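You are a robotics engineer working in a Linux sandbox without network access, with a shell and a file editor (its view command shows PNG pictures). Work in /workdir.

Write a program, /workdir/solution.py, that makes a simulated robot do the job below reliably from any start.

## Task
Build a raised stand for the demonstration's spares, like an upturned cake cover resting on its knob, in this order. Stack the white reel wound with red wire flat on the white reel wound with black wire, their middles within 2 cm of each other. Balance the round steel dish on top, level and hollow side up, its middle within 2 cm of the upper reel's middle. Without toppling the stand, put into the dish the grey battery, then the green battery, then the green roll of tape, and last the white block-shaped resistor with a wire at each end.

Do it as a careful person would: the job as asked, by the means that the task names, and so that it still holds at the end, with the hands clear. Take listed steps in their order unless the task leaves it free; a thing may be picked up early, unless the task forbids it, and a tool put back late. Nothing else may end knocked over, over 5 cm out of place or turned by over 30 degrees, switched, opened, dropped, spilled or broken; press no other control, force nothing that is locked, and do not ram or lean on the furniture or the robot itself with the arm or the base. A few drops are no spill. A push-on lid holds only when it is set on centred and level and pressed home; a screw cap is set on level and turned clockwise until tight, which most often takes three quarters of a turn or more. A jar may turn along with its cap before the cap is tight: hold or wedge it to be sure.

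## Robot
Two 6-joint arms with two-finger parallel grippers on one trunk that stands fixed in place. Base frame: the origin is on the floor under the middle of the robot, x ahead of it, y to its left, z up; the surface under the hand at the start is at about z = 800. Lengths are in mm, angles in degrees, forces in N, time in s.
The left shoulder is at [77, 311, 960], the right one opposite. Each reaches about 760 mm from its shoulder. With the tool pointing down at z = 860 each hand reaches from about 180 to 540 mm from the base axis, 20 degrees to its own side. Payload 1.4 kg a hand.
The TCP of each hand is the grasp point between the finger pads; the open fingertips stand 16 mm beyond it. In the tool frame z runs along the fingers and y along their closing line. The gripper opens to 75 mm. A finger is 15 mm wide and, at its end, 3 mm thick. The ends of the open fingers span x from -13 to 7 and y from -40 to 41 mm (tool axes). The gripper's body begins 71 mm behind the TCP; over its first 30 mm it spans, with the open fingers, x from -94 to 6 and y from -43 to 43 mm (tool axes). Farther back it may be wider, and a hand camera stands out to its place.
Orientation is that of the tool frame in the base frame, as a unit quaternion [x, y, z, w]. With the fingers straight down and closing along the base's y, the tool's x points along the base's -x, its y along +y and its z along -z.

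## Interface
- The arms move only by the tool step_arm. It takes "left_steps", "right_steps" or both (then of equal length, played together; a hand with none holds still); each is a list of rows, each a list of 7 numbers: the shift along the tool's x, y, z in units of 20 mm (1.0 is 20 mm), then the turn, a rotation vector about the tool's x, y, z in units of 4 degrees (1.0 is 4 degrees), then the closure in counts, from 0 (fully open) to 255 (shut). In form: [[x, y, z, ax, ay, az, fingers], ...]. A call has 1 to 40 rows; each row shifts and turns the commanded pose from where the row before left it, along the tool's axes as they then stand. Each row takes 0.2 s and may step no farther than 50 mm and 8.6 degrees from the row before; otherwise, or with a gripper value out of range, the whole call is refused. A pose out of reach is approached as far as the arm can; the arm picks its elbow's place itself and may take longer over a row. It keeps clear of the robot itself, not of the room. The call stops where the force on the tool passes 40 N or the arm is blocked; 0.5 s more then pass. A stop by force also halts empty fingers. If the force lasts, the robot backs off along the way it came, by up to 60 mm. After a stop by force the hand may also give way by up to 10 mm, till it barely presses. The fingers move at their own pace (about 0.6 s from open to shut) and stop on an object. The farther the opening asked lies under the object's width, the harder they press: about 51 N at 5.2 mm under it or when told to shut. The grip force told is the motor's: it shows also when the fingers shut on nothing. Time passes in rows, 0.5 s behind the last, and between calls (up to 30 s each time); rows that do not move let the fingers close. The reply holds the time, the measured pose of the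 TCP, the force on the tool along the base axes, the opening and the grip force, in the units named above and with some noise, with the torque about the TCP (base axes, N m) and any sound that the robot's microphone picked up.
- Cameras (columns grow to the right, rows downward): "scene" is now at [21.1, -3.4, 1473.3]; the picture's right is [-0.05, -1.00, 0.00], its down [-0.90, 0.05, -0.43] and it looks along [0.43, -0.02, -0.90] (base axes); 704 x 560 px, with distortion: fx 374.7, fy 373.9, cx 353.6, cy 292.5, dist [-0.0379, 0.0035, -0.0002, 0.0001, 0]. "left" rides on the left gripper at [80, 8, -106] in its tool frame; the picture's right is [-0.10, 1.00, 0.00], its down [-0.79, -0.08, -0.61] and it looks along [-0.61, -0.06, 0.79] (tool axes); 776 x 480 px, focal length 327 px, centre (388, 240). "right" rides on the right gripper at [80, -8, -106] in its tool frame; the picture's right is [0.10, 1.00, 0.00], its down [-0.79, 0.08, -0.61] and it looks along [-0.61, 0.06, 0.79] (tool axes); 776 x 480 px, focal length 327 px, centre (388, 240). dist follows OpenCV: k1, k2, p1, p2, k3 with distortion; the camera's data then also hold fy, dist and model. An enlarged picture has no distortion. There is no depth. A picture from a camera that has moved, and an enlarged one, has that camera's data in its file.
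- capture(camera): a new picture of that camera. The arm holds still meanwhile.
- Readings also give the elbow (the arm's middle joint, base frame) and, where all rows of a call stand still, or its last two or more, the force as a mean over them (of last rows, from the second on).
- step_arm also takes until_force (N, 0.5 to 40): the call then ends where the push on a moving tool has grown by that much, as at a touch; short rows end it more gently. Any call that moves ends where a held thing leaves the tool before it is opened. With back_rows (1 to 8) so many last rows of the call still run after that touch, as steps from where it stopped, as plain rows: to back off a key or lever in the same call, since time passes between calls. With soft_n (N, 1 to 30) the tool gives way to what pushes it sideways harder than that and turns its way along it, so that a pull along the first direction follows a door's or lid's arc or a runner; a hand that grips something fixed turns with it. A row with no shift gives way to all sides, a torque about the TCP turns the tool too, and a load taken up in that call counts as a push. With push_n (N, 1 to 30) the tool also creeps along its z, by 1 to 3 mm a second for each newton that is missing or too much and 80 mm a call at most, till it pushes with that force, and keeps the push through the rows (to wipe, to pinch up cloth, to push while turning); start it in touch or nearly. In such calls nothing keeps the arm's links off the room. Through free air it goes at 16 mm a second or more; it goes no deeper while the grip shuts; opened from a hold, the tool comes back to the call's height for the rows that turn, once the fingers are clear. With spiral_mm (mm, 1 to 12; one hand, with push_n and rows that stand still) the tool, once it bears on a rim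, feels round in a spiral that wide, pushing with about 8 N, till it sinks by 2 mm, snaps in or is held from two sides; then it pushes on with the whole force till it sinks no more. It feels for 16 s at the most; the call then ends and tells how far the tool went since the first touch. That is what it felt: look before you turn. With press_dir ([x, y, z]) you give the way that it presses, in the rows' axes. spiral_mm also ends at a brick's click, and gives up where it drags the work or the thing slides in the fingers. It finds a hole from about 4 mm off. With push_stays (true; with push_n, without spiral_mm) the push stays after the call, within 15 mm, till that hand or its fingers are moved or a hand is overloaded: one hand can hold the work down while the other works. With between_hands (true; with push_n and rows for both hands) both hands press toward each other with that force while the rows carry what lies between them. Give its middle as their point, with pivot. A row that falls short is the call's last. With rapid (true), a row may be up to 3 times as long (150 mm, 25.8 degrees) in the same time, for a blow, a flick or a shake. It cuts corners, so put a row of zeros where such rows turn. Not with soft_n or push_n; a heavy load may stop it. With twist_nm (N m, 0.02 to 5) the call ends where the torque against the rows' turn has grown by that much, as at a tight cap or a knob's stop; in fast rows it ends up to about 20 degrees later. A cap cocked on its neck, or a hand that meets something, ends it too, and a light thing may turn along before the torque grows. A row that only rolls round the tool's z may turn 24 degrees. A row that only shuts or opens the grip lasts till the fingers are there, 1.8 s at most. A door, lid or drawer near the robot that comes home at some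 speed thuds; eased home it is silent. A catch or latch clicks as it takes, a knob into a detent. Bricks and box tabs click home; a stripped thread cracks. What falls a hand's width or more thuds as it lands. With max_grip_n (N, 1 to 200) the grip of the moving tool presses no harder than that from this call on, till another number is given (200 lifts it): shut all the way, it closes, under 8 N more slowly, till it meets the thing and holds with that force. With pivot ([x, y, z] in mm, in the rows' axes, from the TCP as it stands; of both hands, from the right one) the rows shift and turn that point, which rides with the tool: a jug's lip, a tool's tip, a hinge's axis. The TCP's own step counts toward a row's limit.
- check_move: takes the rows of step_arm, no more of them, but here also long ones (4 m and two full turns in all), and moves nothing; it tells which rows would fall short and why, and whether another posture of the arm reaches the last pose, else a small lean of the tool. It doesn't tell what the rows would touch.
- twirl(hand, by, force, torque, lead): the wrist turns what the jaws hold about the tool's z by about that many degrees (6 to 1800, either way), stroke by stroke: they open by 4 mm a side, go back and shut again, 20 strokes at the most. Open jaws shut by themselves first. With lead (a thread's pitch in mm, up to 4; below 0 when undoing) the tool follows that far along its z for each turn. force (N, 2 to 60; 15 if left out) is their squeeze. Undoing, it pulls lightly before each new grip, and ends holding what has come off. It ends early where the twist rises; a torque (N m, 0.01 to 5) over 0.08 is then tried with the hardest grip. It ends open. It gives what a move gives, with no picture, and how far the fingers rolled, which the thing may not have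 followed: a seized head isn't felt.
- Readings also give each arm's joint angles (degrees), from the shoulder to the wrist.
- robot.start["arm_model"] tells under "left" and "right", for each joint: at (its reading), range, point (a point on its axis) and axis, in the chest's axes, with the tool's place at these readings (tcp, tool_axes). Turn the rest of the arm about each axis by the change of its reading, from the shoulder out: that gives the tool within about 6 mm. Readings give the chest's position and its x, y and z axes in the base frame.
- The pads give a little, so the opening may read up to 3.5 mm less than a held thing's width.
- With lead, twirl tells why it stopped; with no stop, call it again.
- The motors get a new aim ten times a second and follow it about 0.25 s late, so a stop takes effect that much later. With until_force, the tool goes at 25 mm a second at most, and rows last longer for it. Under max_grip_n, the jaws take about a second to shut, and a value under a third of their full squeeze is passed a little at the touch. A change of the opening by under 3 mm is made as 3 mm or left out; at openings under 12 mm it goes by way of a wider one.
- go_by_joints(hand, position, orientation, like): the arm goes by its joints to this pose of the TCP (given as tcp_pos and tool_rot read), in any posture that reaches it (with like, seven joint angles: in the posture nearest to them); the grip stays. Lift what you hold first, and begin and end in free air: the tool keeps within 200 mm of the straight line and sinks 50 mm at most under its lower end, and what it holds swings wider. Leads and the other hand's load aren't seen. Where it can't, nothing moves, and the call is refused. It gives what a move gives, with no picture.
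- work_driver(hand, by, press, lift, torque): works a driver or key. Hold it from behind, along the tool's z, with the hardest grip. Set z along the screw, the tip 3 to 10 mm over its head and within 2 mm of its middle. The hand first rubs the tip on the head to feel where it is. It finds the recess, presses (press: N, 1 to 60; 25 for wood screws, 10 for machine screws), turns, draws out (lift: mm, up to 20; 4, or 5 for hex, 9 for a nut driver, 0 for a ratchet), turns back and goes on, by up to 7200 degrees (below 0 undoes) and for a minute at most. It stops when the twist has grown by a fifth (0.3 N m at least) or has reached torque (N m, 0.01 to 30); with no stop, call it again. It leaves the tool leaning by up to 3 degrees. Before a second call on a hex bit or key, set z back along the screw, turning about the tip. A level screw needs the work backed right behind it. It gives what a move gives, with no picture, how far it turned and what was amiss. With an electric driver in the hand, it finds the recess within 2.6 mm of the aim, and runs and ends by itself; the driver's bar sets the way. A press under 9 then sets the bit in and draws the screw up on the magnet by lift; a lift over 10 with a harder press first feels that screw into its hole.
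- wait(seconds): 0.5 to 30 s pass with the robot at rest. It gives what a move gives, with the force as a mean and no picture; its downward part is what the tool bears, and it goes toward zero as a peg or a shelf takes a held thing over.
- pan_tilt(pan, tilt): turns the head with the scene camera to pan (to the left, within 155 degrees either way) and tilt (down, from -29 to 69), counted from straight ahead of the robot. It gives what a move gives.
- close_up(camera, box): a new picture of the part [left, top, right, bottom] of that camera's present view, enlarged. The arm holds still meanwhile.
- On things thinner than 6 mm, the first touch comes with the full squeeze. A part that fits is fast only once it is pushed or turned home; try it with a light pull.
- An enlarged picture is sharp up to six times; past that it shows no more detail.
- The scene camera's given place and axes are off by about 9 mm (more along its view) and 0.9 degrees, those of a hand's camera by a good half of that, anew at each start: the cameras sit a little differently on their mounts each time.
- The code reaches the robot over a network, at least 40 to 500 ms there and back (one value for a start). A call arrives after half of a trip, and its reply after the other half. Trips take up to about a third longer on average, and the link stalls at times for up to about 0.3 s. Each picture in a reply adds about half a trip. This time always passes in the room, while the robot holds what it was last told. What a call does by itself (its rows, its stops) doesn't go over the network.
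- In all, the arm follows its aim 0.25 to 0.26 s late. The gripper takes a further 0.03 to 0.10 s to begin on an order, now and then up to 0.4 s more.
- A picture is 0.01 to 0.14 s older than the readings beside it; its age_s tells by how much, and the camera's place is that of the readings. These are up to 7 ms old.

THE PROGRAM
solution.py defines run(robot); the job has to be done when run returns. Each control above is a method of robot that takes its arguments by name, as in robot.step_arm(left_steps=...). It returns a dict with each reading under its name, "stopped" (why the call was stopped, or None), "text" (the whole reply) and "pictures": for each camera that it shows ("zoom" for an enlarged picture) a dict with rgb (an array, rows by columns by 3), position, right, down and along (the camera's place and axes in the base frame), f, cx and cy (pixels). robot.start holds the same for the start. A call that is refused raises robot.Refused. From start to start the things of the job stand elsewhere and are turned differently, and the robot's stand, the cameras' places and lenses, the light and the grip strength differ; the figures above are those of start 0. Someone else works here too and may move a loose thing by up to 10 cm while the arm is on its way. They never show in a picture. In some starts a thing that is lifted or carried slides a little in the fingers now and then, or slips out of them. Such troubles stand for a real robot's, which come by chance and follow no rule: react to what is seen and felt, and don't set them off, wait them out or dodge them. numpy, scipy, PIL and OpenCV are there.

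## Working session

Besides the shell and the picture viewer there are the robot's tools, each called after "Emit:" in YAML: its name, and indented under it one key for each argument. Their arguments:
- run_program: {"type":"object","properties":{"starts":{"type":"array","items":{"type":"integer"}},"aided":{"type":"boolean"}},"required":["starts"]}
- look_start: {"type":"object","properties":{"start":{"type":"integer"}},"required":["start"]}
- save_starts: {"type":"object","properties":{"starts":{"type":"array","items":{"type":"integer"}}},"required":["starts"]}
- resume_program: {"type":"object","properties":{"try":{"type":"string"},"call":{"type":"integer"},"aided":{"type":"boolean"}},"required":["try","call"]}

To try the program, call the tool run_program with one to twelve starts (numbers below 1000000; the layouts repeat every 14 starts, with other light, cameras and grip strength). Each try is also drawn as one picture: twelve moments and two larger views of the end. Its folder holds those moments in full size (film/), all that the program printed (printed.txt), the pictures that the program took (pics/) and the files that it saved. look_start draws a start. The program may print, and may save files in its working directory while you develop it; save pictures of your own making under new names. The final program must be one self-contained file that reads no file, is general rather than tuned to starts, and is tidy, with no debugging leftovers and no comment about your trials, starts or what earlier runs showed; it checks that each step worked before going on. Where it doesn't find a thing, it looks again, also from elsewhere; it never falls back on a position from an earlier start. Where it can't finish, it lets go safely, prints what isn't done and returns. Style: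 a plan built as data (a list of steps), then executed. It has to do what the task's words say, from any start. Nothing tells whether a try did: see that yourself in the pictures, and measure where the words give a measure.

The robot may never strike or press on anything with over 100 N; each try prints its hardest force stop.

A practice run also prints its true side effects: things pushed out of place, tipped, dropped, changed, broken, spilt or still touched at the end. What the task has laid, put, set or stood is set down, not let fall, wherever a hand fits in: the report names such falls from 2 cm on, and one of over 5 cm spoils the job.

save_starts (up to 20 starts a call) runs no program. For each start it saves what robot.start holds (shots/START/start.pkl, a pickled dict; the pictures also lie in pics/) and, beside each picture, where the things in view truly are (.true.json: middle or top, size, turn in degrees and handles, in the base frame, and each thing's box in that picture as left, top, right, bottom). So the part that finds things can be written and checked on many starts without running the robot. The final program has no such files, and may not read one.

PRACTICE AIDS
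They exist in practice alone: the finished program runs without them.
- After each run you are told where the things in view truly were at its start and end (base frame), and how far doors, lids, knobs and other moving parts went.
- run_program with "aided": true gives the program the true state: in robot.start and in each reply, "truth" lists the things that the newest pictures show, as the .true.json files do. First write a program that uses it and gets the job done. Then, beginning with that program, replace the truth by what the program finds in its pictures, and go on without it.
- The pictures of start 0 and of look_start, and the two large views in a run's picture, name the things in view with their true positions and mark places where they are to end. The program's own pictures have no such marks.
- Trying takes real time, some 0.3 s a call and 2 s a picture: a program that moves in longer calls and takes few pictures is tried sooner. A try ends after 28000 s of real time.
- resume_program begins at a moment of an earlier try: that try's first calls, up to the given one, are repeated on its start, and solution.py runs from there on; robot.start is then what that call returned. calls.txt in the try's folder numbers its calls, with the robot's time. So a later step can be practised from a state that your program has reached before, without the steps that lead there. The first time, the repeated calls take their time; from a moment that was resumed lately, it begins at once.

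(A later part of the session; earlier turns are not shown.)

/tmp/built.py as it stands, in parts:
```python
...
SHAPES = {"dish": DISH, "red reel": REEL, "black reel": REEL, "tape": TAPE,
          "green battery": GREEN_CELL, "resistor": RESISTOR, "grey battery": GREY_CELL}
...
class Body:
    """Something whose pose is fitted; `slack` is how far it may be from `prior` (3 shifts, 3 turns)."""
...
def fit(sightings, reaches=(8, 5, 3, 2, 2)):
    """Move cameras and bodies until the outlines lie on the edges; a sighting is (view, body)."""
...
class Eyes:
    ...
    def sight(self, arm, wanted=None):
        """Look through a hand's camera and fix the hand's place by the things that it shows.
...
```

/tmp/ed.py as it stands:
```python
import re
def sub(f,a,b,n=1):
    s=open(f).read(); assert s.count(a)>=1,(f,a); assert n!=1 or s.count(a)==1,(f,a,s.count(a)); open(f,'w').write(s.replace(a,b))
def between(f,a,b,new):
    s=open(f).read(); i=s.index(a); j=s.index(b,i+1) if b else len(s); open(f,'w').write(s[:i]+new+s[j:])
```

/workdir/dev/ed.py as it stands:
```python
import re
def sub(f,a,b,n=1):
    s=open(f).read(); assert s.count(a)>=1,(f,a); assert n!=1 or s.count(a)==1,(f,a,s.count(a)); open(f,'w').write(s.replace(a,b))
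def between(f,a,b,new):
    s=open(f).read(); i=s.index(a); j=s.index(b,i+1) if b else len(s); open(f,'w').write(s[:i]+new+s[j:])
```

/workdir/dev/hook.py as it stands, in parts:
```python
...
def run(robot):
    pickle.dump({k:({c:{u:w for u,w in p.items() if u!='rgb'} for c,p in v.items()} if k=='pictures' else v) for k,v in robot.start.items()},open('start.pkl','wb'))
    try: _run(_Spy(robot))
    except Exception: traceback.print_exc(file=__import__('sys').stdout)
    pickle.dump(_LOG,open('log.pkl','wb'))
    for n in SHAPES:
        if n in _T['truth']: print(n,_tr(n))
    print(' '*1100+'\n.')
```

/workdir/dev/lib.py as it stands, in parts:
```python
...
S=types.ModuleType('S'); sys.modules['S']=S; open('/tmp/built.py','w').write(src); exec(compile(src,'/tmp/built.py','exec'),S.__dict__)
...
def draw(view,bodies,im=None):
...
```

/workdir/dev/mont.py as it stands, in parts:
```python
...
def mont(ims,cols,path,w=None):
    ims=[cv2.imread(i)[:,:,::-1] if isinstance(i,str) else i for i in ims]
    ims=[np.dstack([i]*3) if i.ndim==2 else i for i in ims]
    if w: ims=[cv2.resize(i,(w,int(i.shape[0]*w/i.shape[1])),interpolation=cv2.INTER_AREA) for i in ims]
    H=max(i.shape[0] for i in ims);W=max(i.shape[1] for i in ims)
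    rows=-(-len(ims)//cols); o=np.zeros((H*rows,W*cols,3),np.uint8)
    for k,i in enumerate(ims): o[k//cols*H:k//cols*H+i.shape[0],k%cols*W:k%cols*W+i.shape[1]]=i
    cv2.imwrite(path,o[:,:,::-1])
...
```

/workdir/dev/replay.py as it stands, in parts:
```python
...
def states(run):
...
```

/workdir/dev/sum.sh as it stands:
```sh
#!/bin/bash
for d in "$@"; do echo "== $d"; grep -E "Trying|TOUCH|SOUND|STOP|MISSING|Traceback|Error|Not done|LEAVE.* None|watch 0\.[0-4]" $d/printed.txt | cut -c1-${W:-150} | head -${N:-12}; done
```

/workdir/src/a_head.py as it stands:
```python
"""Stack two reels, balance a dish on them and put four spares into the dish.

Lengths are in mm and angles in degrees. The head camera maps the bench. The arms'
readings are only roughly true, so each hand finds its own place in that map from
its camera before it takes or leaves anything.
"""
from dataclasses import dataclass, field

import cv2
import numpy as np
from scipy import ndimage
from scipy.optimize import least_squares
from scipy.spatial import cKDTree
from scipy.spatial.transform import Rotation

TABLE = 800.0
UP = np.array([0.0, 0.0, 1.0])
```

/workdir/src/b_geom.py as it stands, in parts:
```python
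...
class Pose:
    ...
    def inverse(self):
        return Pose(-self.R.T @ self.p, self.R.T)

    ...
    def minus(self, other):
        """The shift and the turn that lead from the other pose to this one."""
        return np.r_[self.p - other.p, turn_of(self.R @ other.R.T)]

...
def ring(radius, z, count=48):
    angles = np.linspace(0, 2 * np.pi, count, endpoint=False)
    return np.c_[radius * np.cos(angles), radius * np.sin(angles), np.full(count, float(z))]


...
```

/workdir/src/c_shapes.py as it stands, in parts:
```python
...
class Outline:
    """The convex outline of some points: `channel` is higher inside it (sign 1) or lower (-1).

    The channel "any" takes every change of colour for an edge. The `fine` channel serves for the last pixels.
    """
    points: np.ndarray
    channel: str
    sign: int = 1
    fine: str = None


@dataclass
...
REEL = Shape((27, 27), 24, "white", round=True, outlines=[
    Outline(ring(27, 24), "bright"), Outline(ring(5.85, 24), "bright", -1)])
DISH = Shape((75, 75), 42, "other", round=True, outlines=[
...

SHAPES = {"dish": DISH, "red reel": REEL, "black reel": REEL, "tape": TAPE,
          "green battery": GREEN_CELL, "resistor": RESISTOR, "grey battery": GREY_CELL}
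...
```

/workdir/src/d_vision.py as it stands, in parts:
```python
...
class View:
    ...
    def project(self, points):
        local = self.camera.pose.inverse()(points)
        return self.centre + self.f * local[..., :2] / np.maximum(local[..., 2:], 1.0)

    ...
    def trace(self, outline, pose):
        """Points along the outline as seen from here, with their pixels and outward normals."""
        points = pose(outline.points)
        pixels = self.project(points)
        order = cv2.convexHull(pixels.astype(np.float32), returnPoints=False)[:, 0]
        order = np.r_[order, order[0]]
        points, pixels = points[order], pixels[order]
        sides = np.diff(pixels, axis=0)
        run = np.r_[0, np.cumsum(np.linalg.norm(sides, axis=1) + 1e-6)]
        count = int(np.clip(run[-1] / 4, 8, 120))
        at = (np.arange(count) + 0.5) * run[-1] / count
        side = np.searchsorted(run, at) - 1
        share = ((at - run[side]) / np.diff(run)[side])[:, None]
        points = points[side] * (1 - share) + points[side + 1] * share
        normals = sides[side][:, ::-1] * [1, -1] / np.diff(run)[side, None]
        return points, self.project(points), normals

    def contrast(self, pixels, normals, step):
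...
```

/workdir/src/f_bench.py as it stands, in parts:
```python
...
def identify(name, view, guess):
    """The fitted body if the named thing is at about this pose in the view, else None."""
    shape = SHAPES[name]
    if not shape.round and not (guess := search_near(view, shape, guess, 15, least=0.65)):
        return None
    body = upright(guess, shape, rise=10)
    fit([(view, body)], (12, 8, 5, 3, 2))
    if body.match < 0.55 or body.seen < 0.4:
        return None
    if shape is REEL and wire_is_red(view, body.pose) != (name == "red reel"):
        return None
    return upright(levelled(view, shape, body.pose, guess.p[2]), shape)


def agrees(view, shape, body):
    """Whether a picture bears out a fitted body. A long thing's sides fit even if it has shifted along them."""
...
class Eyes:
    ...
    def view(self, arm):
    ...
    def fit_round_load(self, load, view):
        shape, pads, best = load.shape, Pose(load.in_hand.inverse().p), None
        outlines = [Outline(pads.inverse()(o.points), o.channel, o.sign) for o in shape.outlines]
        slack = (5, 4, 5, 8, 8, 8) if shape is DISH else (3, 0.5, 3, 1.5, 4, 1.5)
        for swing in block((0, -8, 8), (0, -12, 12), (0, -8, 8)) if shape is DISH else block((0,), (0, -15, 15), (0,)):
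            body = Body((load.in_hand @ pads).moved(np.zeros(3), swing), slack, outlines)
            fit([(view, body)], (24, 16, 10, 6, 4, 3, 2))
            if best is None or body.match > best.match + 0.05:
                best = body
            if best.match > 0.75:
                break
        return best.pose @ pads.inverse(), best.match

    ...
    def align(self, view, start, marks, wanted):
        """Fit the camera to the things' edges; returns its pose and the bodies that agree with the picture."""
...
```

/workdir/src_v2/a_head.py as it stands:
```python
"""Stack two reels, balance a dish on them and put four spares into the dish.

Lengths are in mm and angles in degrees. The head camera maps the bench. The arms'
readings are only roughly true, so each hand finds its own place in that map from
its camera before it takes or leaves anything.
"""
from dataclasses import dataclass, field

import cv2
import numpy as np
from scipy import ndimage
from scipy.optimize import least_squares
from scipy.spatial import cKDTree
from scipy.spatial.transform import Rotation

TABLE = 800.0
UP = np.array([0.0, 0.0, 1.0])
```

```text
truly, parts that move: calculator clear key slides from 0 (shut) to 2 (open) mm: -0 at the start, -0 to -0 on the way, -0 at the end; calculator zero key slides from 0 (shut) to 2 (open) mm: -0 at the start, -0 to -0 on the way, -0 at the end; calculator equals key slides from 0 (shut) to 2 (open) mm: -0 at the start, -0 to -0 on the way, -0 at the end; calculator plus key slides from 0 (shut) to 2 (open) mm: -0 at the start, -0 to -0 on the way, -0 at the end; calculator one key slides from 0 (shut) to 2 (open) mm: -0 at the start, -0 to -0 on the way, -0 at the end; calculator two key slides from 0 (shut) to 2 (open) mm: -0 at the start, -0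 to -0 on the way, -0 at the end; calculator three key slides from 0 (shut) to 2 (open) mm: -0 at the start, -0 to -0 on the way, -0 at the end; calculator minus key slides from 0 (shut) to 2 (open) mm: -0 at the start, -0 to -0 on the way, -0 at the end
lt 1.3 | true [355.0, -10.0, 928.0] tilt 1 yaw 101.0 RELERR [-0.5  0.1 -0.5]
[293 350s]   sight right dish fix [-0.5  0.5 -0.2  0.  -0.2  0.1] [dish:1.0] load 0.99 d[-0.4  0.   0.3  0.   0.   0. ] at [379.3  -2.2 905.1] tilt 0.4 | true [353.0, -5.0, 906.0] tilt 0 yaw 102.0 RELERR [-0.7  0.8 -0.9]
[296 353s]   sight right dish fix [ 0.2  0.3 -0.6  0.2 -0.2 -0. ] [dish:0.9] load 0.97 d[0.3 0.  0.4 0.  0.  0. ] at [381.3  -4.1 884.2] tilt 0.2 | true [355.0, -7.0, 886.0] tilt 0 yaw 102.0 RELERR [-0.5  1.1 -1.8]
[298 354s]   sight right dish fix [ 0.1 -0.1  0.1  0.   0.  -0. ] [dish:0.8] load 0.99 d[ 0.1  0.  -0.7  0.   0.   0. ] at [380.   -6.1 877. ] tilt 0.1 | true [353.0, -9.0, 878.0] tilt 0 yaw 102.0 RELERR [ 0.3  0.9 -1. ]
[300 357s]   grip right (16,) 16.0 moved [0.3 0.5 0.1] | true [355.0, -8.0, 866.0] tilt 0 yaw 101.0
[309 368s] SURVEY 0.6s
[309 368s]   map resistor [380.1  -5.5 866.5] yaw 102 tilt 0.0 | true [354.0, -8.0, 866.0] tilt 0 yaw 101.0
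The stand is built and the spares are in the dish.
dish | true [388.0, 0.0, 869.0] tilt 0 yaw 174.0
red reel | true [390.0, 1.0, 836.0] tilt 0 yaw -170.0
black reel | true [388.0, 3.0, 812.0] tilt 0 yaw 2.0
tape | true [388.0, 26.0, 871.0] tilt 0 yaw -144.0
green battery | true [398.0, -16.0, 869.0] tilt 9 yaw 11.0
resistor | true [354.0, -8.0, 866.0] tilt 0 yaw 101.0
grey battery | true [400.0, -46.0, 869.0] tilt 64 yaw -169.0
                                                                                                                                                                                                                                                                                                                                                                                                                                                                                                                                                                                                                                                                                                                                                                                                                                                                                                                                                                                                                                                                                                                                            
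.

start 27: the program ran to its end; ended at 459 s after 379 calls; force stops 0; side effects: none; picture: runs/020_start27/film.png
truly, at the start (base frame, mm): red reel of hook-up wire middle [441.0, 335.0, 812.0], turned 169.0 degrees; black reel of hook-up wire middle [483.0, -22.0, 812.0], turned 45.0 degrees; steel parts dish middle [511.0, 166.0, 821.0], turned -113.0 degrees; grey penlight cell middle [593.0, -261.0, 807.0], turned -26.0 degrees; green penlight cell middle [447.0, -325.0, 807.0], turned -147.0 degrees; insulating tape middle [559.0, -123.0, 809.0], turned -10.0 degrees; cement power resistor middle [422.0, -72.0, 804.0], turned 95.0 degrees; calculator zero key middle [641.0, -114.0, 816.0], slid to -0.0 (shut 0.0, open 2.0); calculator clear key middle [641.0, -91.0, 816.0], slid to -0.0 (shut 0.0, open 2.0); calculator equals key middle [641.0, -137.0, 816.0], slid to -0.0 (shut 0.0, open 2.0); calculator plus key middle [641.0, -160.0, 816.0], slid to -0.0 (shut 0.0, open 2.0)
truly, at the end (base frame, mm): red reel of hook-up wire middle [487.0, -26.0, 836.0], turned 141.0 degrees; black reel of hook-up wire middle [484.0, -22.0, 812.0], turned 45.0 degrees; steel parts dish middle [487.0, -27.0, 869.0], turned -118.0 degrees; grey penlight cell middle [495.0, -73.0, 869.0], turned 6.0 degrees; green penlight cell middle [495.0, -46.0, 869.0], turned -179.0 degrees; insulating tape middle [489.0, 0.0, 871.0], turned 36.0 degrees; cement power resistor middle [452.0, -28.0, 866.0], turned 96.0 degrees
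truly, parts that move: calculator zero key slides from 0 (shut) to 2 (open) mm: -0 at the start, -0 to -0 on the way, -0 at the end; calculator clear key slides from 0 (shut) to 2 (open) mm: -0 at the start, -0 to -0 on the way, -0 at the end; calculator equals key slides from 0 (shut) to 2 (open) mm: -0 at the start, -0 to -0 on the way, -0 at the end; calculator plus key slides from 0 (shut) to 2 (open) mm: -0 at the start, -0 to -0 on the way, -0 at the end; calculator one key slides from 0 (shut) to 2 (open) mm: -0 at the start, -0 to -0 on the way, -0 at the end; pen click button slides from 0 (shut) to 6 (open) mm: -0 at the start, -0 to -0 on the way, -0 at the end; red lead clip jaw turns from 0 (shut) to 21 (open) degrees: 0.1 at the start, 0.1 to 0.1 on the way, 0.1 at the end; black lead clip jaw turns from 0 (shut) to 21 (open) degrees: -0 at the start, -0 to -0 on the way, -0 at the end
rue [457.0, -32.0, 936.0] tilt 1 yaw 95.0 RELERR [-0.5 -2.6  0.2]
[361 436s]   sight right dish fix [-0.   0.3 -0.2 -0.   0.5 -0.1] [dish:1.0] load 0.88 d[-0.6  0.   0.9  0.   0.   0. ] at [446.3 -18.  906.4] tilt 0.1 | true [453.0, -29.0, 906.0] tilt 1 yaw 95.0 RELERR [ 0.3 -0.4  0.4]
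[364 438s]   sight right dish fix [-0.3  0.5  0.2 -0.3 -0.2  0.1] [dish:0.9] load 0.95 d[ 1.2  0.  -4.1  0.   0.   0. ] at [444.7 -22.5 887.8] tilt 0.4 | true [451.0, -29.0, 885.0] tilt 1 yaw 96.0 RELERR [ 0.2 -3.7  2.8]
[368 442s]   sight right dish fix [ 0.4 -0.9 -0.3 -0.2  0.2 -0.1] [dish:0.9] load 0.91 d[-0.6  0.   3.1  0.   0.   0. ] at [445.1 -18.4 872.8] tilt 0.0 | true [452.0, -28.0, 872.0] tilt 1 yaw 95.0 RELERR [ 0.3 -1.9  0.8]
[370 445s]   grip right (16,) 15.8 moved [-1.2  1.   0. ] | true [452.0, -28.0, 866.0] tilt 0 yaw 96.0
[379 458s] SURVEY 0.6s
[379 458s]   map resistor [450.5 -16.6 866.5] yaw 97 tilt 0.0 | true [452.0, -28.0, 866.0] tilt 0 yaw 96.0
The stand is built and the spares are in the dish.
dish | true [487.0, -27.0, 869.0] tilt 0 yaw -118.0
red reel | true [487.0, -26.0, 836.0] tilt 0 yaw 141.0
black reel | true [484.0, -22.0, 812.0] tilt 0 yaw 45.0
tape | true [489.0, 0.0, 871.0] tilt 0 yaw 36.0
green battery | true [495.0, -46.0, 869.0] tilt 9 yaw -179.0
resistor | true [452.0, -28.0, 866.0] tilt 0 yaw 96.0
grey battery | true [495.0, -73.0, 869.0] tilt 47 yaw 6.0
                                                                                                                                                                                                                                                                                                                                                                                                                                                                                                                                                                                                                                                                                                                                                                                                                                                                                                                                                                                                                                                                                                                                            
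.
```

```bash
cd /workdir && sed -i "s/print(' '\*1100+/print(' '*2600+/" dev/hook.py && N=14 dev/sum.sh runs/020_*
```

```text
== runs/020_start11
[46 68s]   settle TOUCH [-0.3  0.7  8.6] -> [ 0.7 -1.5  2.6 -0.4 -0.4 -0.2] lead [-0.1  1.  -6.3]
[125 174s]   settle TOUCH [-0.9  0.5  4.9] -> [-1.2 -0.6  4.6 -0.4  0.4  0.3] lead [ -3.2  -0.3 -10.6]
== runs/020_start20
[80 102s] LEAVE resistor None [ 365.  -280.   804.5] yaw 4 lean 22 side 0 
== runs/020_start21
[48 59s]   settle TOUCH [-1.  -1.1  8.7] -> [ 0.8 -1.9  2.2 -0.5 -0.4 -0.1] lead [-0.7  2.7 -7.8]
[84 102s] LEAVE resistor None [360.  290.  804.5] yaw -2 lean 22 side 0 
Trying to put the green battery into the dish: the green battery isn't where it was
== runs/020_start22
[48 65s]   settle TOUCH [-0.1  1.   7.1] -> [ 2.8 -3.2  2.7 -0.6 -0.5 -0. ] lead [-2.1  2.2 -4.6]
[83 113s] LEAVE resistor None [ 370.  -375.   804.5] yaw -14 lean 22 side 0 
== runs/020_start23
[49 67s]   settle TOUCH [-0.4  0.2  7.2] -> [ 1.4 -0.6  2.  -0.  -0.5 -0. ] lead [-0.1  0.1 -4.8]
Trying to put the green battery into the dish: the green battery isn't where it was
== runs/020_start24
[71 112s] LEAVE resistor None [500.  275.  804.5] yaw -3 lean 22 side -0 
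== runs/020_start25
Trying to put the red reel on the black reel: the black reel isn't where it was
[35 50s] LEAVE red reel None [449.4 310.9 812. ] yaw 62 lean 21 side -0 
[50 70s]   settle TOUCH [0.8 0.7 8.9] -> [ 0.2  0.2  2.7  0.1 -0.4  0. ] lead [-1.1  0.6 -4.8]
[92 114s]   settle TOUCH [0.5 0.1 8.1] -> [ 1.5 -1.1  1.4 -0.3 -0.4  0.2] lead [-2.4  0.3 -5. ]
== runs/020_start27
Trying to put the red reel on the black reel: the black reel isn't where it was
[35 49s] LEAVE red reel None [428.8 346.1 812. ] yaw 22 lean 21 side 0 
[115 148s] LEAVE tape None [ 495.  -185.   809.5] yaw 15 lean 22 side 0 
[153 190s] LEAVE resistor None [ 495.  -395.   804.5] yaw -12 lean 22 side 0 
```

View /workdir/runs/020_start27/film.png

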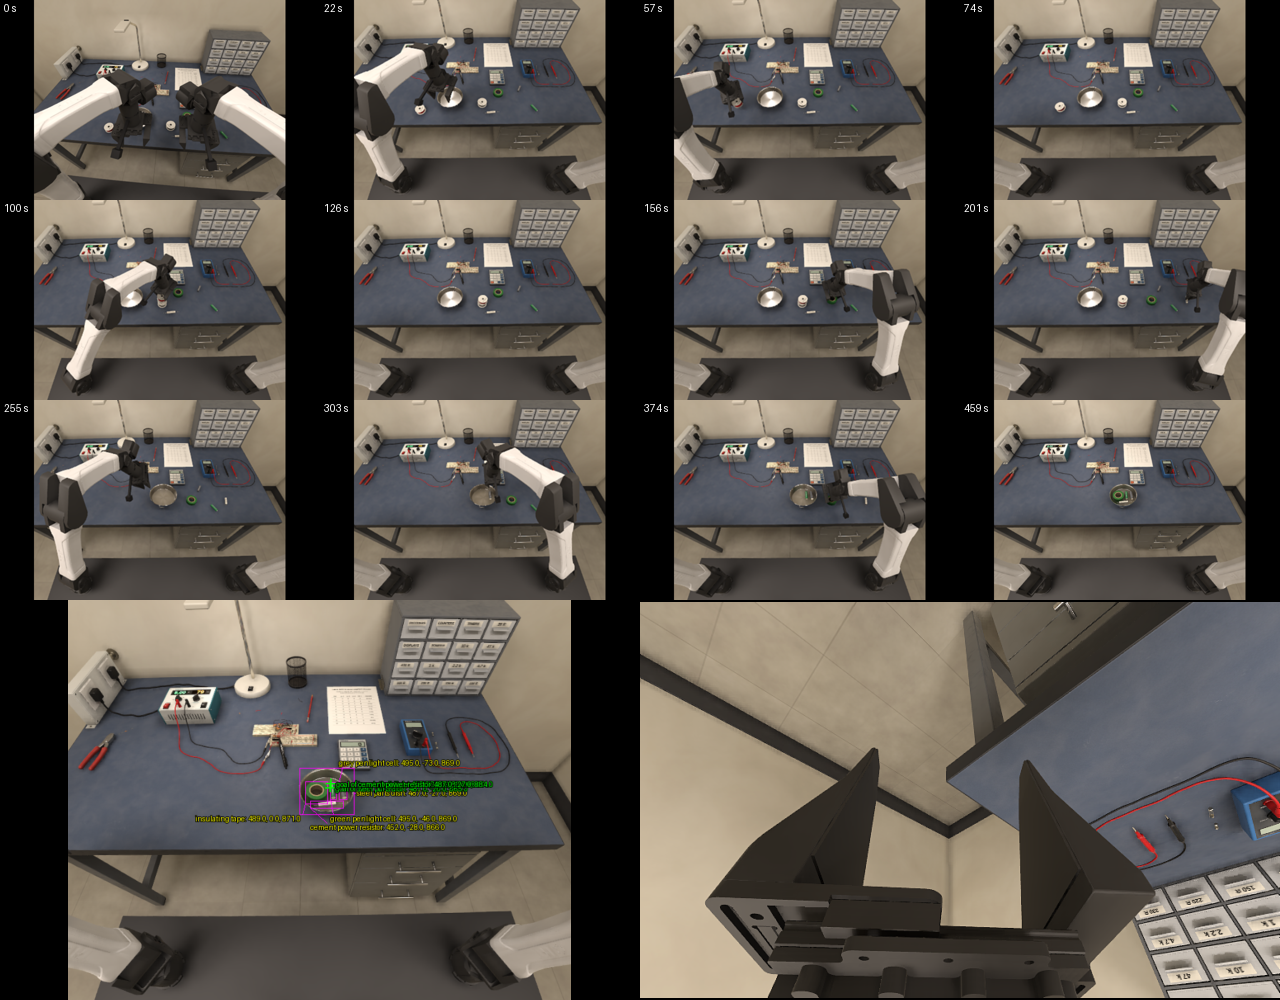

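```bash
cd /workdir && for s in 25 27; do grep -B14 -m1 "Trying" runs/020_start$s/printed.txt | cut -c1-260; done; cat dev/replay.py
```

```text
[16 10s]   map black reel [414.    5.9 812. ] yaw 0 tilt 0.0 | true [388.0, 3.0, 812.0] tilt 0 yaw 2.0
[16 10s]   map tape [558.6 -47.6 809.5] yaw 0 tilt 0.0 | true [532.0, -52.0, 809.0] tilt 0 yaw -158.0
[16 10s]   map green battery [ 361.3 -248.4  807. ] yaw 121 tilt 0.0 | true [333.0, -252.0, 807.0] tilt 0 yaw -59.0
[16 10s]   map resistor [ 376.7 -131.1  804.5] yaw 42 tilt 0.0 | true [349.0, -134.0, 804.0] tilt 0 yaw 41.0
[16 10s]   map grey battery [ 505.6 -348.9  807. ] yaw 108 tilt 0.0 | true [476.0, -353.0, 807.0] tilt 0 yaw 107.0
[16 10s] CHOOSE ('red reel', 'black reel') ('left', 'yaw 62 lean 22 side -0', 'room 26') 0.4s
[18 22s]   sight left None fix [23.2  5.2 -0.8 -0.6  0.9  0.9] [dish:1.0 red r:1.0 black:1.0 resis:1.0 !tape]
[20 27s]   sight left red reel fix [ 1.3 -8.2  0.5 -0.8 -0.7 -0.5] [red r:1.0]
[23 30s]   sight left red reel fix [ 0.4  0.3  0.9 -0.   0.  -0. ] [red r:0.8]
[27 34s]   sight left red reel fix [-0.   1.   1.4  0.  -0.   0.1] [red r:0.8]
[30 38s]   grip left (0,) 52.4 moved [-0.3 -1.7 -1. ] | true [426.0, 309.0, 812.0] tilt 0 yaw -129.0
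[32 40s]   sight left None fix [0. 0. 0. 0. 0. 0.] [] load 0.89 d[-1.6  0.1  0.4 -0.1 -0.6 -0.1] at [444.8 311.8 833.7] tilt 1.4 | true [422.0, 310.0, 833.0] tilt 2 yaw -129.0
[32 40s] LEAVE red reel black reel [ 0.  0. 36.] yaw -85 lean 21 side -0 
[34 48s]   sight left black reel fix [ 2.9 11.9  0.1  2.2  0.2  1.6] [!black tape:1.0 !resis !green] load 0.89 d[-0.4 -0.   0.4 -0.  -0.1  0.1] at [418.8  19.4 877. ] tilt 2.2 | true [394.0, 16.0, 876.0] tilt 3 yaw 86.0 RELERR [-1.3  0.6  1. ]
Trying to put the red reel on the black reel: the black reel isn't where it was
[16 10s]   map black reel [475.9  -9.8 812. ] yaw 0 tilt 0.0 | true [483.0, -22.0, 812.0] tilt 0 yaw 45.0
[16 10s]   map tape [ 553.  -109.6  809.5] yaw 0 tilt 0.0 | true [559.0, -123.0, 809.0] tilt 0 yaw -10.0
[16 10s]   map green battery [ 444.2 -311.9  807. ] yaw 34 tilt 0.0 | true [447.0, -325.0, 807.0] tilt 0 yaw -147.0
[16 10s]   map resistor [415.9 -60.5 804.5] yaw 96 tilt 0.0 | true [422.0, -72.0, 804.0] tilt 0 yaw 95.0
[16 10s]   map grey battery [ 587.8 -246.5  807. ] yaw 155 tilt 0.0 | true [593.0, -261.0, 807.0] tilt 0 yaw -26.0
[16 10s] CHOOSE ('red reel', 'black reel') ('left', 'yaw 22 lean 22 side -0', 'room 57') 0.5s
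[18 22s]   sight left None fix [-10.5  16.4  -2.2  -0.4   3.    2. ] [red r:1.0 dish:1.0 black:1.0 resis:0.7]
[20 25s]   sight left red reel fix [ 4.  -2.8  1.  -0.6 -0.2 -0.3] [red r:0.9 dish:1.0]
[23 28s]   sight left red reel fix [ 0.3  0.4  0.4  0.1 -0.1  0.1] [red r:1.0 dish:0.8]
[26 31s]   sight left red reel fix [ 0.1  0.8  0.2 -0.1 -0.2  0.2] [red r:1.0 dish:0.5]
[29 35s]   grip left (0,) 52.0 moved [-0.  -0.1 -0.1] | true [441.0, 336.0, 812.0] tilt 0 yaw 169.0
[31 37s]   sight left None fix [-0.5  0.3 -0.8  0.2  0.3 -0. ] [dish:0.9] load 0.86 d[ 0.8 -0.1 -1.   0.2 -1.5 -0.1] at [422.  346.7 833.9] tilt 0.4 | true [436.0, 336.0, 834.0] tilt 1 yaw 169.0
[31 37s] LEAVE red reel black reel [ 0.  0. 36.] yaw -7 lean 20 side 0 
[34 47s]   sight left black reel fix [-7.3  2.  -3.   0.4  0.1 -0. ] [resis:1.0 !black dish:1.0 tape:1.0 grey :0.7] load 0.66 d[ 0.4  0.1 -0.6 -0.1  0.   0. ] at [468.8  -5.8 871.5] tilt 0.6 | true [477.0, -18.0, 871.0] tilt 1 yaw 141.0 RELERR [-1.1 -0.   0.5]
Trying to put the red reel on the black reel: the black reel isn't where it was
"""replay the sights of runs offline with the present code"""
from lib import *
P=lambda v: None if v is None else S.Pose(*v)
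INV={v:k for k,v in NAMES.items()}
class R:
    def __init__(s,r): s.r=r
    def capture(s,camera): return s.r
def states(run):
    L=load_run(run); s=int(run.split('start')[-1]); st=None
    f=f'{run}/start.pkl'
    st=pickle.load(open(f,'rb')) if os.path.exists(f) else pickle.load(open(f'shots/{s}/start.pkl','rb'))
    for i,(c,a,r) in enumerate(L):
        if c!='state': continue
        arm=S.Arm(Dummy(st),r['side'])
        for k in('mount','reading','sighted'): setattr(arm,k,P(r[k]))
        for k in('mount_known','errors','joints','opening'): setattr(arm,k,r[k])
        arm.errors=arm.errors.copy()
        if r['load']:
            arm.load=S.Load(r['load'][0],P(r['load'][2]),None,None); arm.load.in_hand=P(r['load'][1])
        b=S.Bench.__new__(S.Bench); b.things={n:P(v) for n,v in r['things'].items()}
        reply=L[i+1][2]
        yield arm,b,S.Eyes(R(reply),b),r['wanted'],reply
def truth_of(reply): return {INV[t['name']]:t for t in reply.get('truth') or [] if t['name'] in INV}
def spy_align():
    out={}
    f=S.Eyes.align
    def g(s,view,start,marks,wanted):
        r=f(s,view,start,marks,wanted); sc=sum(b.match*b.seen for b in r[1].values())
        if 'sc' not in out or sc>out['sc']: out.update(sc=sc,view=view,marks=marks,r=r)
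        return r
    S.Eyes.align=g; return out
if __name__=='__main__':
    out=spy_align(); ims=[]
    for run in sys.argv[1:]:
        n=0
        for arm,b,eyes,w,reply in states(run):
            out.clear(); pre=arm.pose; seen=eyes.sight(arm,w); n+=1
            v=out['view']; v.camera.pose=out['r'][0]; f=reply['pictures'][arm.side]['file']
            bad=[]
            for name,pose in out['marks'].items():
                if name in seen: continue
                bd=S.Body(pose,(1,1,0,0,0,0),S.SHAPES[name].outlines); cam=v.camera; v.camera=S.Body(cam.pose); S.fit([(v,bd)],(3,2,2)); v.camera=cam
                if bd.seen>0.45 or name==w: bad.append((name,bd))
            if bad:
                print(f[5:],w,[(n,f"{x.match:.2f} {x.seen:.2f}") for n,x in bad],{n:f"{x.match:.2f}" for n,x in out['r'][1].items()})
                if len(ims)<12: ims.append(draw(v,[x for _,x in bad]+list(out['r'][1].values())))
        print(run,n,'sights')
    if ims: mont(ims,3,'/tmp/m1.png',660)
```

```bash
cd /workdir && ./py dev/replay.py runs/020_start25 runs/020_start27 | cut -c1-200
```

```text
020_start25/pics/041_left.png black reel [('black reel', '0.12 0.49')] {'tape': '1.00'}
runs/020_start25 56 sights
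020_start27/pics/040_left.png black reel [('black reel', '0.95 0.48')] {'resistor': '1.00', 'dish': '0.95', 'tape': '1.00', 'grey battery': '0.74'}
runs/020_start27 70 sights
```

View /tmp/m1.png

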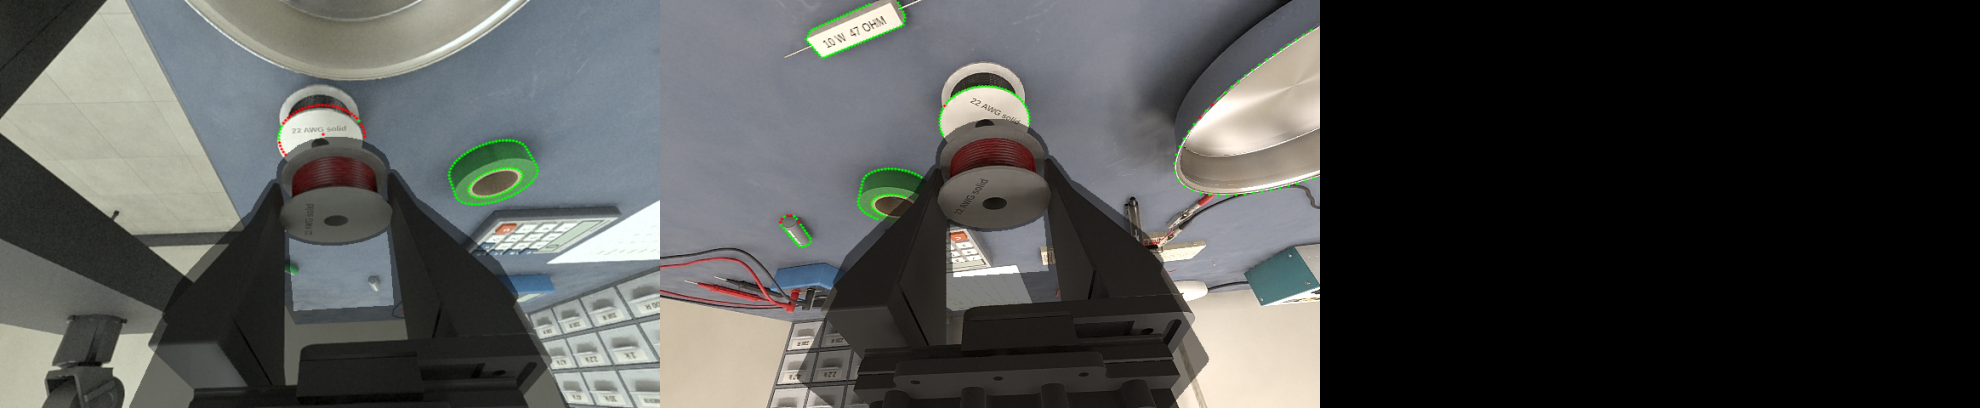

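```bash
cd /workdir && cat > /tmp/e.py <<'E'
from ed import *
f='src/f_bench.py'
between(f,'''    def align(self''','''    def watch_dish''','''    def align(self, view, start, marks, wanted):
        """Fit the camera to the things' edges; returns its pose and the bodies that agree with the picture."""
        view.camera.pose, bodies = start, {}
        for reaches, afresh in (((14, 10, 7, 5, 3), marks), ((7, 5, 3), marks), ((3, 2, 2), {})):
            for name, pose in afresh.items():
                shape, give = SHAPES[name], 1.5 if name == wanted else 0.8
                bodies.setdefault(name, Body(pose, (give, give, 0, 0, 0, 0 if shape.round else 3 * give), shape.outlines))
            if bodies:
                fit([(view, body) for body in bodies.values()], reaches)
            bodies = {name: body for name, body in bodies.items() if agrees(view, SHAPES[name], body)}
        return view.camera.pose, bodies

''')
E
./py dev/replay.py runs/020_* runs/012_start{6,7,8,9,12,15,19} > /tmp/before.txt;  ./py /tmp/e.py; ./py dev/replay.py runs/020_* runs/012_start{6,7,8,9,12,15,19} > /tmp/after.txt; wc -l /tmp/before.txt /tmp/after.txt; grep -v sights /tmp/after.txt | cut -c1-170
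```

```text
  26 /tmp/before.txt
  25 /tmp/after.txt
  51 total
020_start21/pics/247_right.png green battery [('green battery', '0.00 1.00')] {'tape': '0.98'}
020_start22/pics/051_left.png black reel [('black reel', '1.00 0.12')] {'resistor': '0.88', 'tape': '1.00', 'grey battery': '0.80', 'green battery': '0.80'}
020_start23/pics/194_right.png green battery [('green battery', '0.00 1.00')] {'resistor': '0.91', 'tape': '1.00'}
020_start25/pics/041_left.png black reel [('black reel', '0.12 0.49')] {'tape': '1.00'}
012_start9/pics/083_right.png dish [('dish', '0.11 0.93')] {'red reel': '0.76'}
012_start12/pics/045_left.png black reel [('black reel', '1.00 0.24')] {'resistor': '0.97', 'tape': '1.00'}
012_start12/pics/213_right.png tape [('tape', '0.05 1.00')] {}
012_start15/pics/052_left.png black reel [('black reel', '1.00 0.06')] {'resistor': '0.96', 'tape': '1.00'}
012_start19/pics/023_left.png red reel [('red reel', '0.00 1.00')] {'dish': '0.99'}
012_start19/pics/077_left.png black reel [('black reel', '0.00 0.29')] {'resistor': '1.00', 'tape': '1.00', 'grey battery': '0.70', 'green battery': '0.92'}
```

```bash
cd /workdir && cat > /tmp/a.py <<'E'
from replay import *
ims=[]
F=S.fit
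for run,pic in(('runs/020_start25','041'),('runs/012_start19','077')):
  for arm,b,eyes,w,reply in states(run):
    if pic not in reply['pictures'][arm.side]['file'].split('/')[-1]: continue
    def fit(s,re=(8,5,3,2,2)):
        v=s[0][0]; world=len(s)>0 and v.camera.slack[0]>0
        if world:
            im=draw(v,[x for _,x in s]); ims.append(im[60:260,280:500])
        F(s,re)
        if world: print(re,v.camera.pose.minus(v.camera.prior),v.camera.slack[::3],[(round(x.match,2),round(x.seen,2)) for _,x in s])
    S.fit=fit; eyes.sight(arm,w)
mont(ims,6,'/tmp/m1.png',300)
E
./py /tmp/a.py
```

```text
(14, 10, 7, 5, 3) [-4.62 -0.06  5.93  2.39  0.99  4.3 ] (5.94339843323414, 1.5364156239761937) [(np.float64(0.32), np.float64(0.75)), (np.float64(1.0), np.float64(1.0)), (np.float64(0.0), np.float64(0.0)), (np.float64(0.0), np.float64(0.0))]
(7, 5, 3) [-4.99  0.13  5.45  2.4   0.79  4.23] (5.94339843323414, 1.5364156239761937) [(np.float64(1.0), np.float64(1.0)), (np.float64(0.2), np.float64(0.72)), (np.float64(0.0), np.float64(0.0)), (np.float64(0.0), np.float64(0.0))]
(3, 2, 2) [0.11 9.3  4.11 2.15 0.16 1.63] (5.94339843323414, 1.5364156239761937) [(np.float64(1.0), np.float64(1.0))]
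(14, 10, 7, 5, 3) [1.36 4.73 4.35 2.39 0.57 2.32] (5.94339843323414, 1.5364156239761937) [(np.float64(0.11), np.float64(0.66)), (np.float64(1.0), np.float64(1.0)), (np.float64(0.0), np.float64(0.0)), (np.float64(0.0), np.float64(0.0))]
(7, 5, 3) [-0.34  5.64  4.82  2.31  0.54  2.45] (5.94339843323414, 1.5364156239761937) [(np.float64(1.0), np.float64(1.0)), (np.float64(0.09), np.float64(0.64)), (np.float64(0.0), np.float64(0.0)), (np.float64(0.0), np.float64(0.0))]
(3, 2, 2) [0.11 9.29 4.11 2.16 0.16 1.63] (5.94339843323414, 1.5364156239761937) [(np.float64(1.0), np.float64(1.0))]
(14, 10, 7, 5, 3) [-0.43  0.3   0.2  -0.04 -0.78 -0.09] (1.1276261350415016, 0.38063027240996034) [(np.float64(1.0), np.float64(0.01)), (np.float64(0.98), np.float64(1.0)), (np.float64(1.0), np.float64(0.23)), (np.float64(0.98), np.float64(1.0)), (np.float64(0.92), np.float64(1.0))]
(7, 5, 3) [-0.43  0.3   0.2  -0.04 -0.78 -0.09] (1.1276261350415016, 0.38063027240996034) [(np.float64(0.98), np.float64(1.0)), (np.float64(1.0), np.float64(0.23)), (np.float64(1.0), np.float64(1.0)), (np.float64(0.92), np.float64(1.0)), (np.float64(1.0), np.float64(0.01))]
(3, 2, 2) [-0.15  0.13  0.43 -0.   -0.73 -0.12] (1.1276261350415016, 0.38063027240996034) [(np.float64(1.0), np.float64(1.0)), (np.float64(1.0), np.float64(0.24)), (np.float64(0.7), np.float64(1.0)), (np.float64(0.92), np.float64(1.0))]
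(14, 10, 7, 5, 3) [-0.43  0.3   0.2  -0.04 -0.78 -0.09] (1.1276261350415016, 0.38063027240996034) [(np.float64(1.0), np.float64(0.01)), (np.float64(0.98), np.float64(1.0)), (np.float64(1.0), np.float64(0.23)), (np.float64(0.98), np.float64(1.0)), (np.float64(0.92), np.float64(1.0))]
(7, 5, 3) [-0.43  0.3   0.2  -0.04 -0.78 -0.09] (1.1276261350415016, 0.38063027240996034) [(np.float64(0.98), np.float64(1.0)), (np.float64(1.0), np.float64(0.23)), (np.float64(1.0), np.float64(1.0)), (np.float64(0.92), np.float64(1.0)), (np.float64(1.0), np.float64(0.01))]
(3, 2, 2) [-0.15  0.13  0.43 -0.   -0.73 -0.12] (1.1276261350415016, 0.38063027240996034) [(np.float64(1.0), np.float64(1.0)), (np.float64(1.0), np.float64(0.24)), (np.float64(0.7), np.float64(1.0)), (np.float64(0.92), np.float64(1.0))]
```

View /tmp/m1.png

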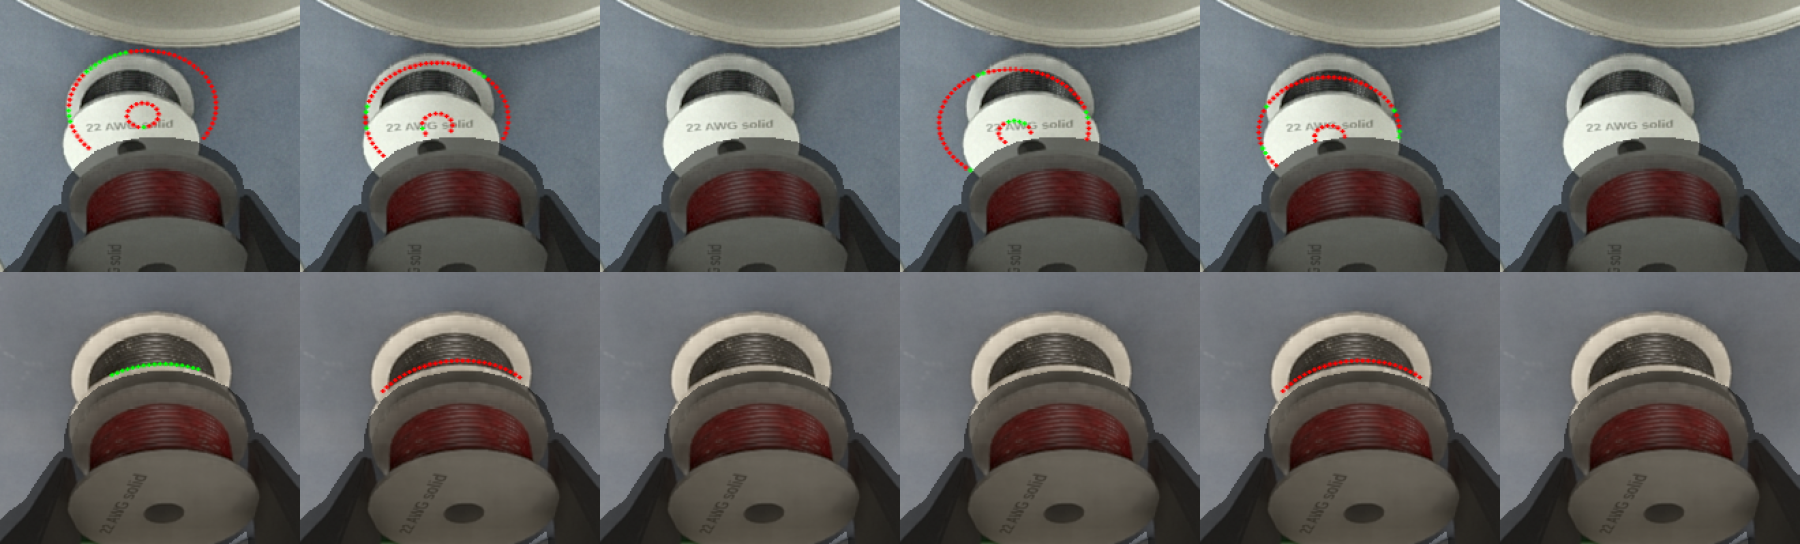

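```bash
cd /workdir && cat dev/resurvey.py; cat > /tmp/e.py <<'E'
from ed import *
f='src/c_shapes.py'
sub(f,'''    The channel "any" takes every change of colour for an edge. The `fine` channel serves for the last pixels.
''','''    The channel "any" takes every change of colour for an edge. The `fine` channel serves for the last pixels.
    What lies `behind` the convex hull of some other points is left out.
''')
sub(f,'''    fine: str = None
''','''    fine: str = None
    behind: np.ndarray = None
''')
sub(f,'''Outline(ring(5.85, 24), "bright", -1)])''','''Outline(ring(5.85, 24), "bright", -1),
    Outline(ring(27, 0.5), "bright", behind=np.vstack([ring(29, 24), ring(24, 6)]))])''')
f='src/d_vision.py'
sub(f,'''        return points, self.project(points), normals
''','''        pixels, shown = self.project(points), np.ones(count, bool)
        if outline.behind is not None:
            cover = cv2.convexHull(self.project(pose(outline.behind)).astype(np.float32))
            gaps = np.array([-cv2.pointPolygonTest(cover, tuple(pixel), True) for pixel in pixels])
            shown = gaps >= min(0, gaps.max())
        return points[shown], pixels[shown], normals[shown]
''')
f='src/f_bench.py'
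sub(f,"(((14, 10, 7, 5, 3), marks), ((7, 5, 3), marks), ((3, 2, 2), {}))","(((14, 10, 7, 5, 3), marks), ((3, 2), {}), ((8, 5, 3), marks), ((3, 2, 2), {}))")
sub(f,'''outlines = [Outline(pads.inverse()(o.points), o.channel, o.sign) for o in shape.outlines]''','''outlines = [Outline(pads.inverse()(o.points), o.channel, o.sign) for o in shape.outlines if o.behind is None]''')
E
./py dev/resurvey.py runs/020_* > /tmp/s0.txt; ./py /tmp/e.py; (./py dev/replay.py runs/020_* runs/012_start{6,7,8,9,12,15,19} > /tmp/after.txt &  ./py dev/resurvey.py runs/020_* > /tmp/s1.txt; wait); grep -v sights /tmp/after.txt | cut -c1-170; tail -n 20 /tmp/s0.txt /tmp/s1.txt | cut -c1-200
```

```text
"""replay whole surveys; a close-up is answered by the logged one of that survey with the nearest box"""
from replay import *
class FakeRobot:
    def close_up(s,camera,box):
        a,r=min(s.shots,key=lambda x:np.abs(np.array(x[0]['box'])-box).sum()); s.n+=1
        return r
for run in sys.argv[1:]:
    L=load_run(run); T={}; rb=FakeRobot(); b=S.Bench.__new__(S.Bench); b.robot=rb; b.arms=[]; b.things={}; b.carried=set(); b.head_error=None
    p=next(r for c,a,r in L if c=='capture')['pictures']['scene']; b.head=S.View(p,S.Body(S.camera_pose(p)))
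    out=[]; off=None
    for i,(c,a,r) in enumerate(L):
        if c=='state':
            if r['load']: b.carried.add(r['load'][0])
            continue
        if c!='map': T.update(truth_of(r)); continue
        j=i
        while L[j-1][0]=='close_up': j-=1
        rb.shots=[(a_,r_) for _,a_,r_ in L[j:i]]; rb.n=0
        if off is not None:
            for n,t in T.items():
                if n in b.carried and n in b.things and np.linalg.norm(b.things[n].p[:2]-off-t['centre'][:2])>20:
                    b.things[n]=S.Pose([*(t['centre'][:2]+off),t['centre'][2]-S.SHAPES[n].height/2],S.turn([0,0,t['yaw']]))
        b.survey()
        e={n:b.things[n].p[:2]-T[n]['centre'][:2] for n in b.things if n in T}
        off=np.median(list(e.values()),0)
        bad=[f"{n}:{(v-off).round(0)}" for n,v in e.items() if np.linalg.norm(v-off)>5]+[f"MISS {n}" for n in S.SHAPES if n not in b.things]
        out.append(f"{rb.n}"+(str(bad) if bad else ''))
    print(run[5:],off,' '.join(out))
020_start21/pics/247_right.png green battery [('green battery', '0.00 1.00')] {'tape': '0.98'}
020_start23/pics/194_right.png green battery [('green battery', '0.00 1.00')] {'resistor': '0.91', 'tape': '1.00'}
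020_start27/pics/206_left.png dish [('red reel', '0.36 0.46')] {'dish': '1.00'}
012_start8/pics/125_left.png dish [('red reel', '0.36 0.58')] {'dish': '0.96'}
012_start9/pics/083_right.png dish [('dish', '0.11 0.93')] {'red reel': '0.57'}
012_start9/pics/100_left.png dish [('red reel', '0.32 0.45')] {'dish': '0.95'}
012_start12/pics/213_right.png tape [('tape', '0.05 1.00')] {}
012_start19/pics/023_left.png red reel [('red reel', '0.00 1.00')] {'dish': '0.99'}
012_start19/pics/110_left.png dish [('red reel', '0.43 0.91')] {'dish': '0.91'}
==> /tmp/s0.txt <==

==> /tmp/s1.txt <==Traceback (most recent call last):
  File "/workdir/dev/resurvey.py", line 23, in <module>
    b.survey()
    ~~~~~~~~^^
  File "/tmp/built.py", line 816, in survey
    if pose := self.under_stand(name, before):
               ~~~~~~~~~~~~~~~~^^^^^^^^^^^^^^
  File "/tmp/built.py", line 845, in under_stand
    self.hidden.pop(name, None)
    ^^^^^^^^^^^
AttributeError: 'Bench' object has no attribute 'hidden'
Traceback (most recent call last):
  File "/workdir/dev/resurvey.py", line 23, in <module>
    b.survey()
    ~~~~~~~~^^
  File "/tmp/built.py", line 824, in survey
    if pose := self.under_stand(name, before):
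               ~~~~~~~~~~~~~~~~^^^^^^^^^^^^^^
  File "/tmp/built.py", line 853, in under_stand
    self.hidden.pop(name, None)
    ^^^^^^^^^^^
AttributeError: 'Bench' object has no attribute 'hidden'
```

```bash
cd /workdir && sed -i 's/b.carried=set(); b.head_error/b.carried=set(); b.hidden={}; b.head_error/' dev/resurvey.py && cat > /tmp/e.py <<'E'
from ed import *
f='src/c_shapes.py'
sub(f,'''Outline(ring(5.85, 24), "bright", -1),
    Outline(ring(27, 0.5), "bright", behind=np.vstack([ring(29, 24), ring(24, 6)]))])''','''Outline(ring(5.85, 24), "bright", -1)])
BOTTOM_REEL = replace(REEL, outlines=[
    *REEL.outlines, Outline(ring(27, 0.5), "bright", behind=np.vstack([ring(29, 24), ring(24, 6)]))])''')
sub(f,'"black reel": REEL','"black reel": BOTTOM_REEL')
sub('src/a_head.py','dataclass, field','dataclass, field, replace')
f='src/f_bench.py'
sub(f,''' for o in shape.outlines if o.behind is None]''',''' for o in shape.outlines]''')
sub(f,'''if shape is REEL and wire_is_red''','''if name.endswith("reel") and wire_is_red''')
E
./py /tmp/e.py; grep -n "is REEL" src/*; (./py dev/replay.py runs/020_* runs/012_start{6,7,8,9,12,15,19} > /tmp/after.txt &  ./py dev/resurvey.py runs/020_* runs/012_start{6,7,8,9,12,15,19} runs/011* > /tmp/s1.txt; wait); grep -v sights /tmp/after.txt | cut -c1-170; cat /tmp/s1.txt | cut -c1-200
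```

```text
src/g_plan.py:44:                yield Grip(tool.moved(-depth * axes @ up_the_pad), width, wide, wide if shape is REEL else width + 6, cost)
src/h_job.py:197:        gap = 4.0 if support == "dish" else -1.5 if load.shape is REEL else 0.5
020_start21/pics/247_right.png green battery [('green battery', '0.00 1.00')] {'tape': '0.98'}
020_start23/pics/194_right.png green battery [('green battery', '0.00 1.00')] {'resistor': '0.91', 'tape': '1.00'}
012_start9/pics/083_right.png dish [('dish', '0.11 0.93')] {'red reel': '0.76'}
012_start12/pics/213_right.png tape [('tape', '0.05 1.00')] {}
012_start19/pics/023_left.png red reel [('red reel', '0.00 1.00')] {'dish': '0.99'}
020_start11 [-9.65 -3.48] 10['red reel:[-6. -0.]', 'grey battery:[5. 1.]'] 9['grey battery:[5. 1.]'] 8['grey battery:[5. 1.]'] 8 7 6 5
020_start20 [1.21 9.  ] 10 9 10 9 8 7 6['green battery:[5. 0.]'] 5
020_start21 [3.68 3.24] 10 9 10 9 8 9 7 6 5
020_start22 [13.44  6.18] 10 9 10 9 8 7 6 5
020_start23 [ -5.98 -16.64] 10 9 8 8 9 7 6 5
020_start24 [ 5.89 -6.03] 10['red reel:[ 5. -1.]'] 9 10 9 8 7 6 5
020_start25 [26.03  2.87] 10 11 9 8 8 7 6 5
020_start27 [-6.82 11.83] 10['red reel:[-5. -2.]'] 10['red reel:[-5. -1.]'] 9 10 10 9 8 7['resistor:[5. 1.]'] 6['resistor:[5. 1.]'] 5
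012_start6 [-14.06   0.97] 10 9 10 9 8 7 6 5
012_start7 [ 5.03 -1.08] 10['red reel:[ 5. -1.]'] 9 10 9 8 7 6 5
012_start8 [-1.01 -8.07] 10 9 10 9 8 7 6 5
012_start9 [ 3.47 11.82] 10['red reel:[-8. -1.]'] 9 10['dish:[-5. -0.]'] 8 8 7 6 5
012_start12 [ 9.13 -1.47] 10['dish:[-6.  0.]', 'red reel:[-9. -1.]'] 9['dish:[-6.  0.]'] 8 8 7 8 6 5
012_start15 [-0.17  6.7 ] 10 9 10 10 9 8 7 6 5
012_start19 [-3.94 -4.82] 10 11 9 8 8 7 6 5
011_start1 [-7.96 -4.56] 10['red reel:[ 7. -1.]', 'green battery:[-5.  1.]'] 9['green battery:[-5.  0.]'] 10 9 9 8['green battery:[-6.  0.]'] 7 7 7 7 7 7 7
011_start10 [ 0.89 -1.4 ] 10 9 10 9 8 8 7 6 5
011_start13 [ -0.54 -12.96] 10['red reel:[7. 0.]'] 9 10 10['dish:[ 6. -1.]'] 9 8 7['resistor:[-6.  0.]'] 6['resistor:[-6.  0.]'] 5
011_start3 [13.46 11.69] 10 9 10 9 8 7 6 6
011_start4 [-4.02 -4.74] 10 9['black reel:[-5. -6.]'] 10['black reel:[-5. -6.]'] 9['black reel:[-5. -6.]'] 8['black reel:[-5. -6.]'] 8['black reel:[-5. -6.]'] 7['black reel:[-5. -6.]'] 6['black reel:[
011_start5 [-1.69 -1.92] 10 11 9 8 8 7 7 7 7 7 7 7
```

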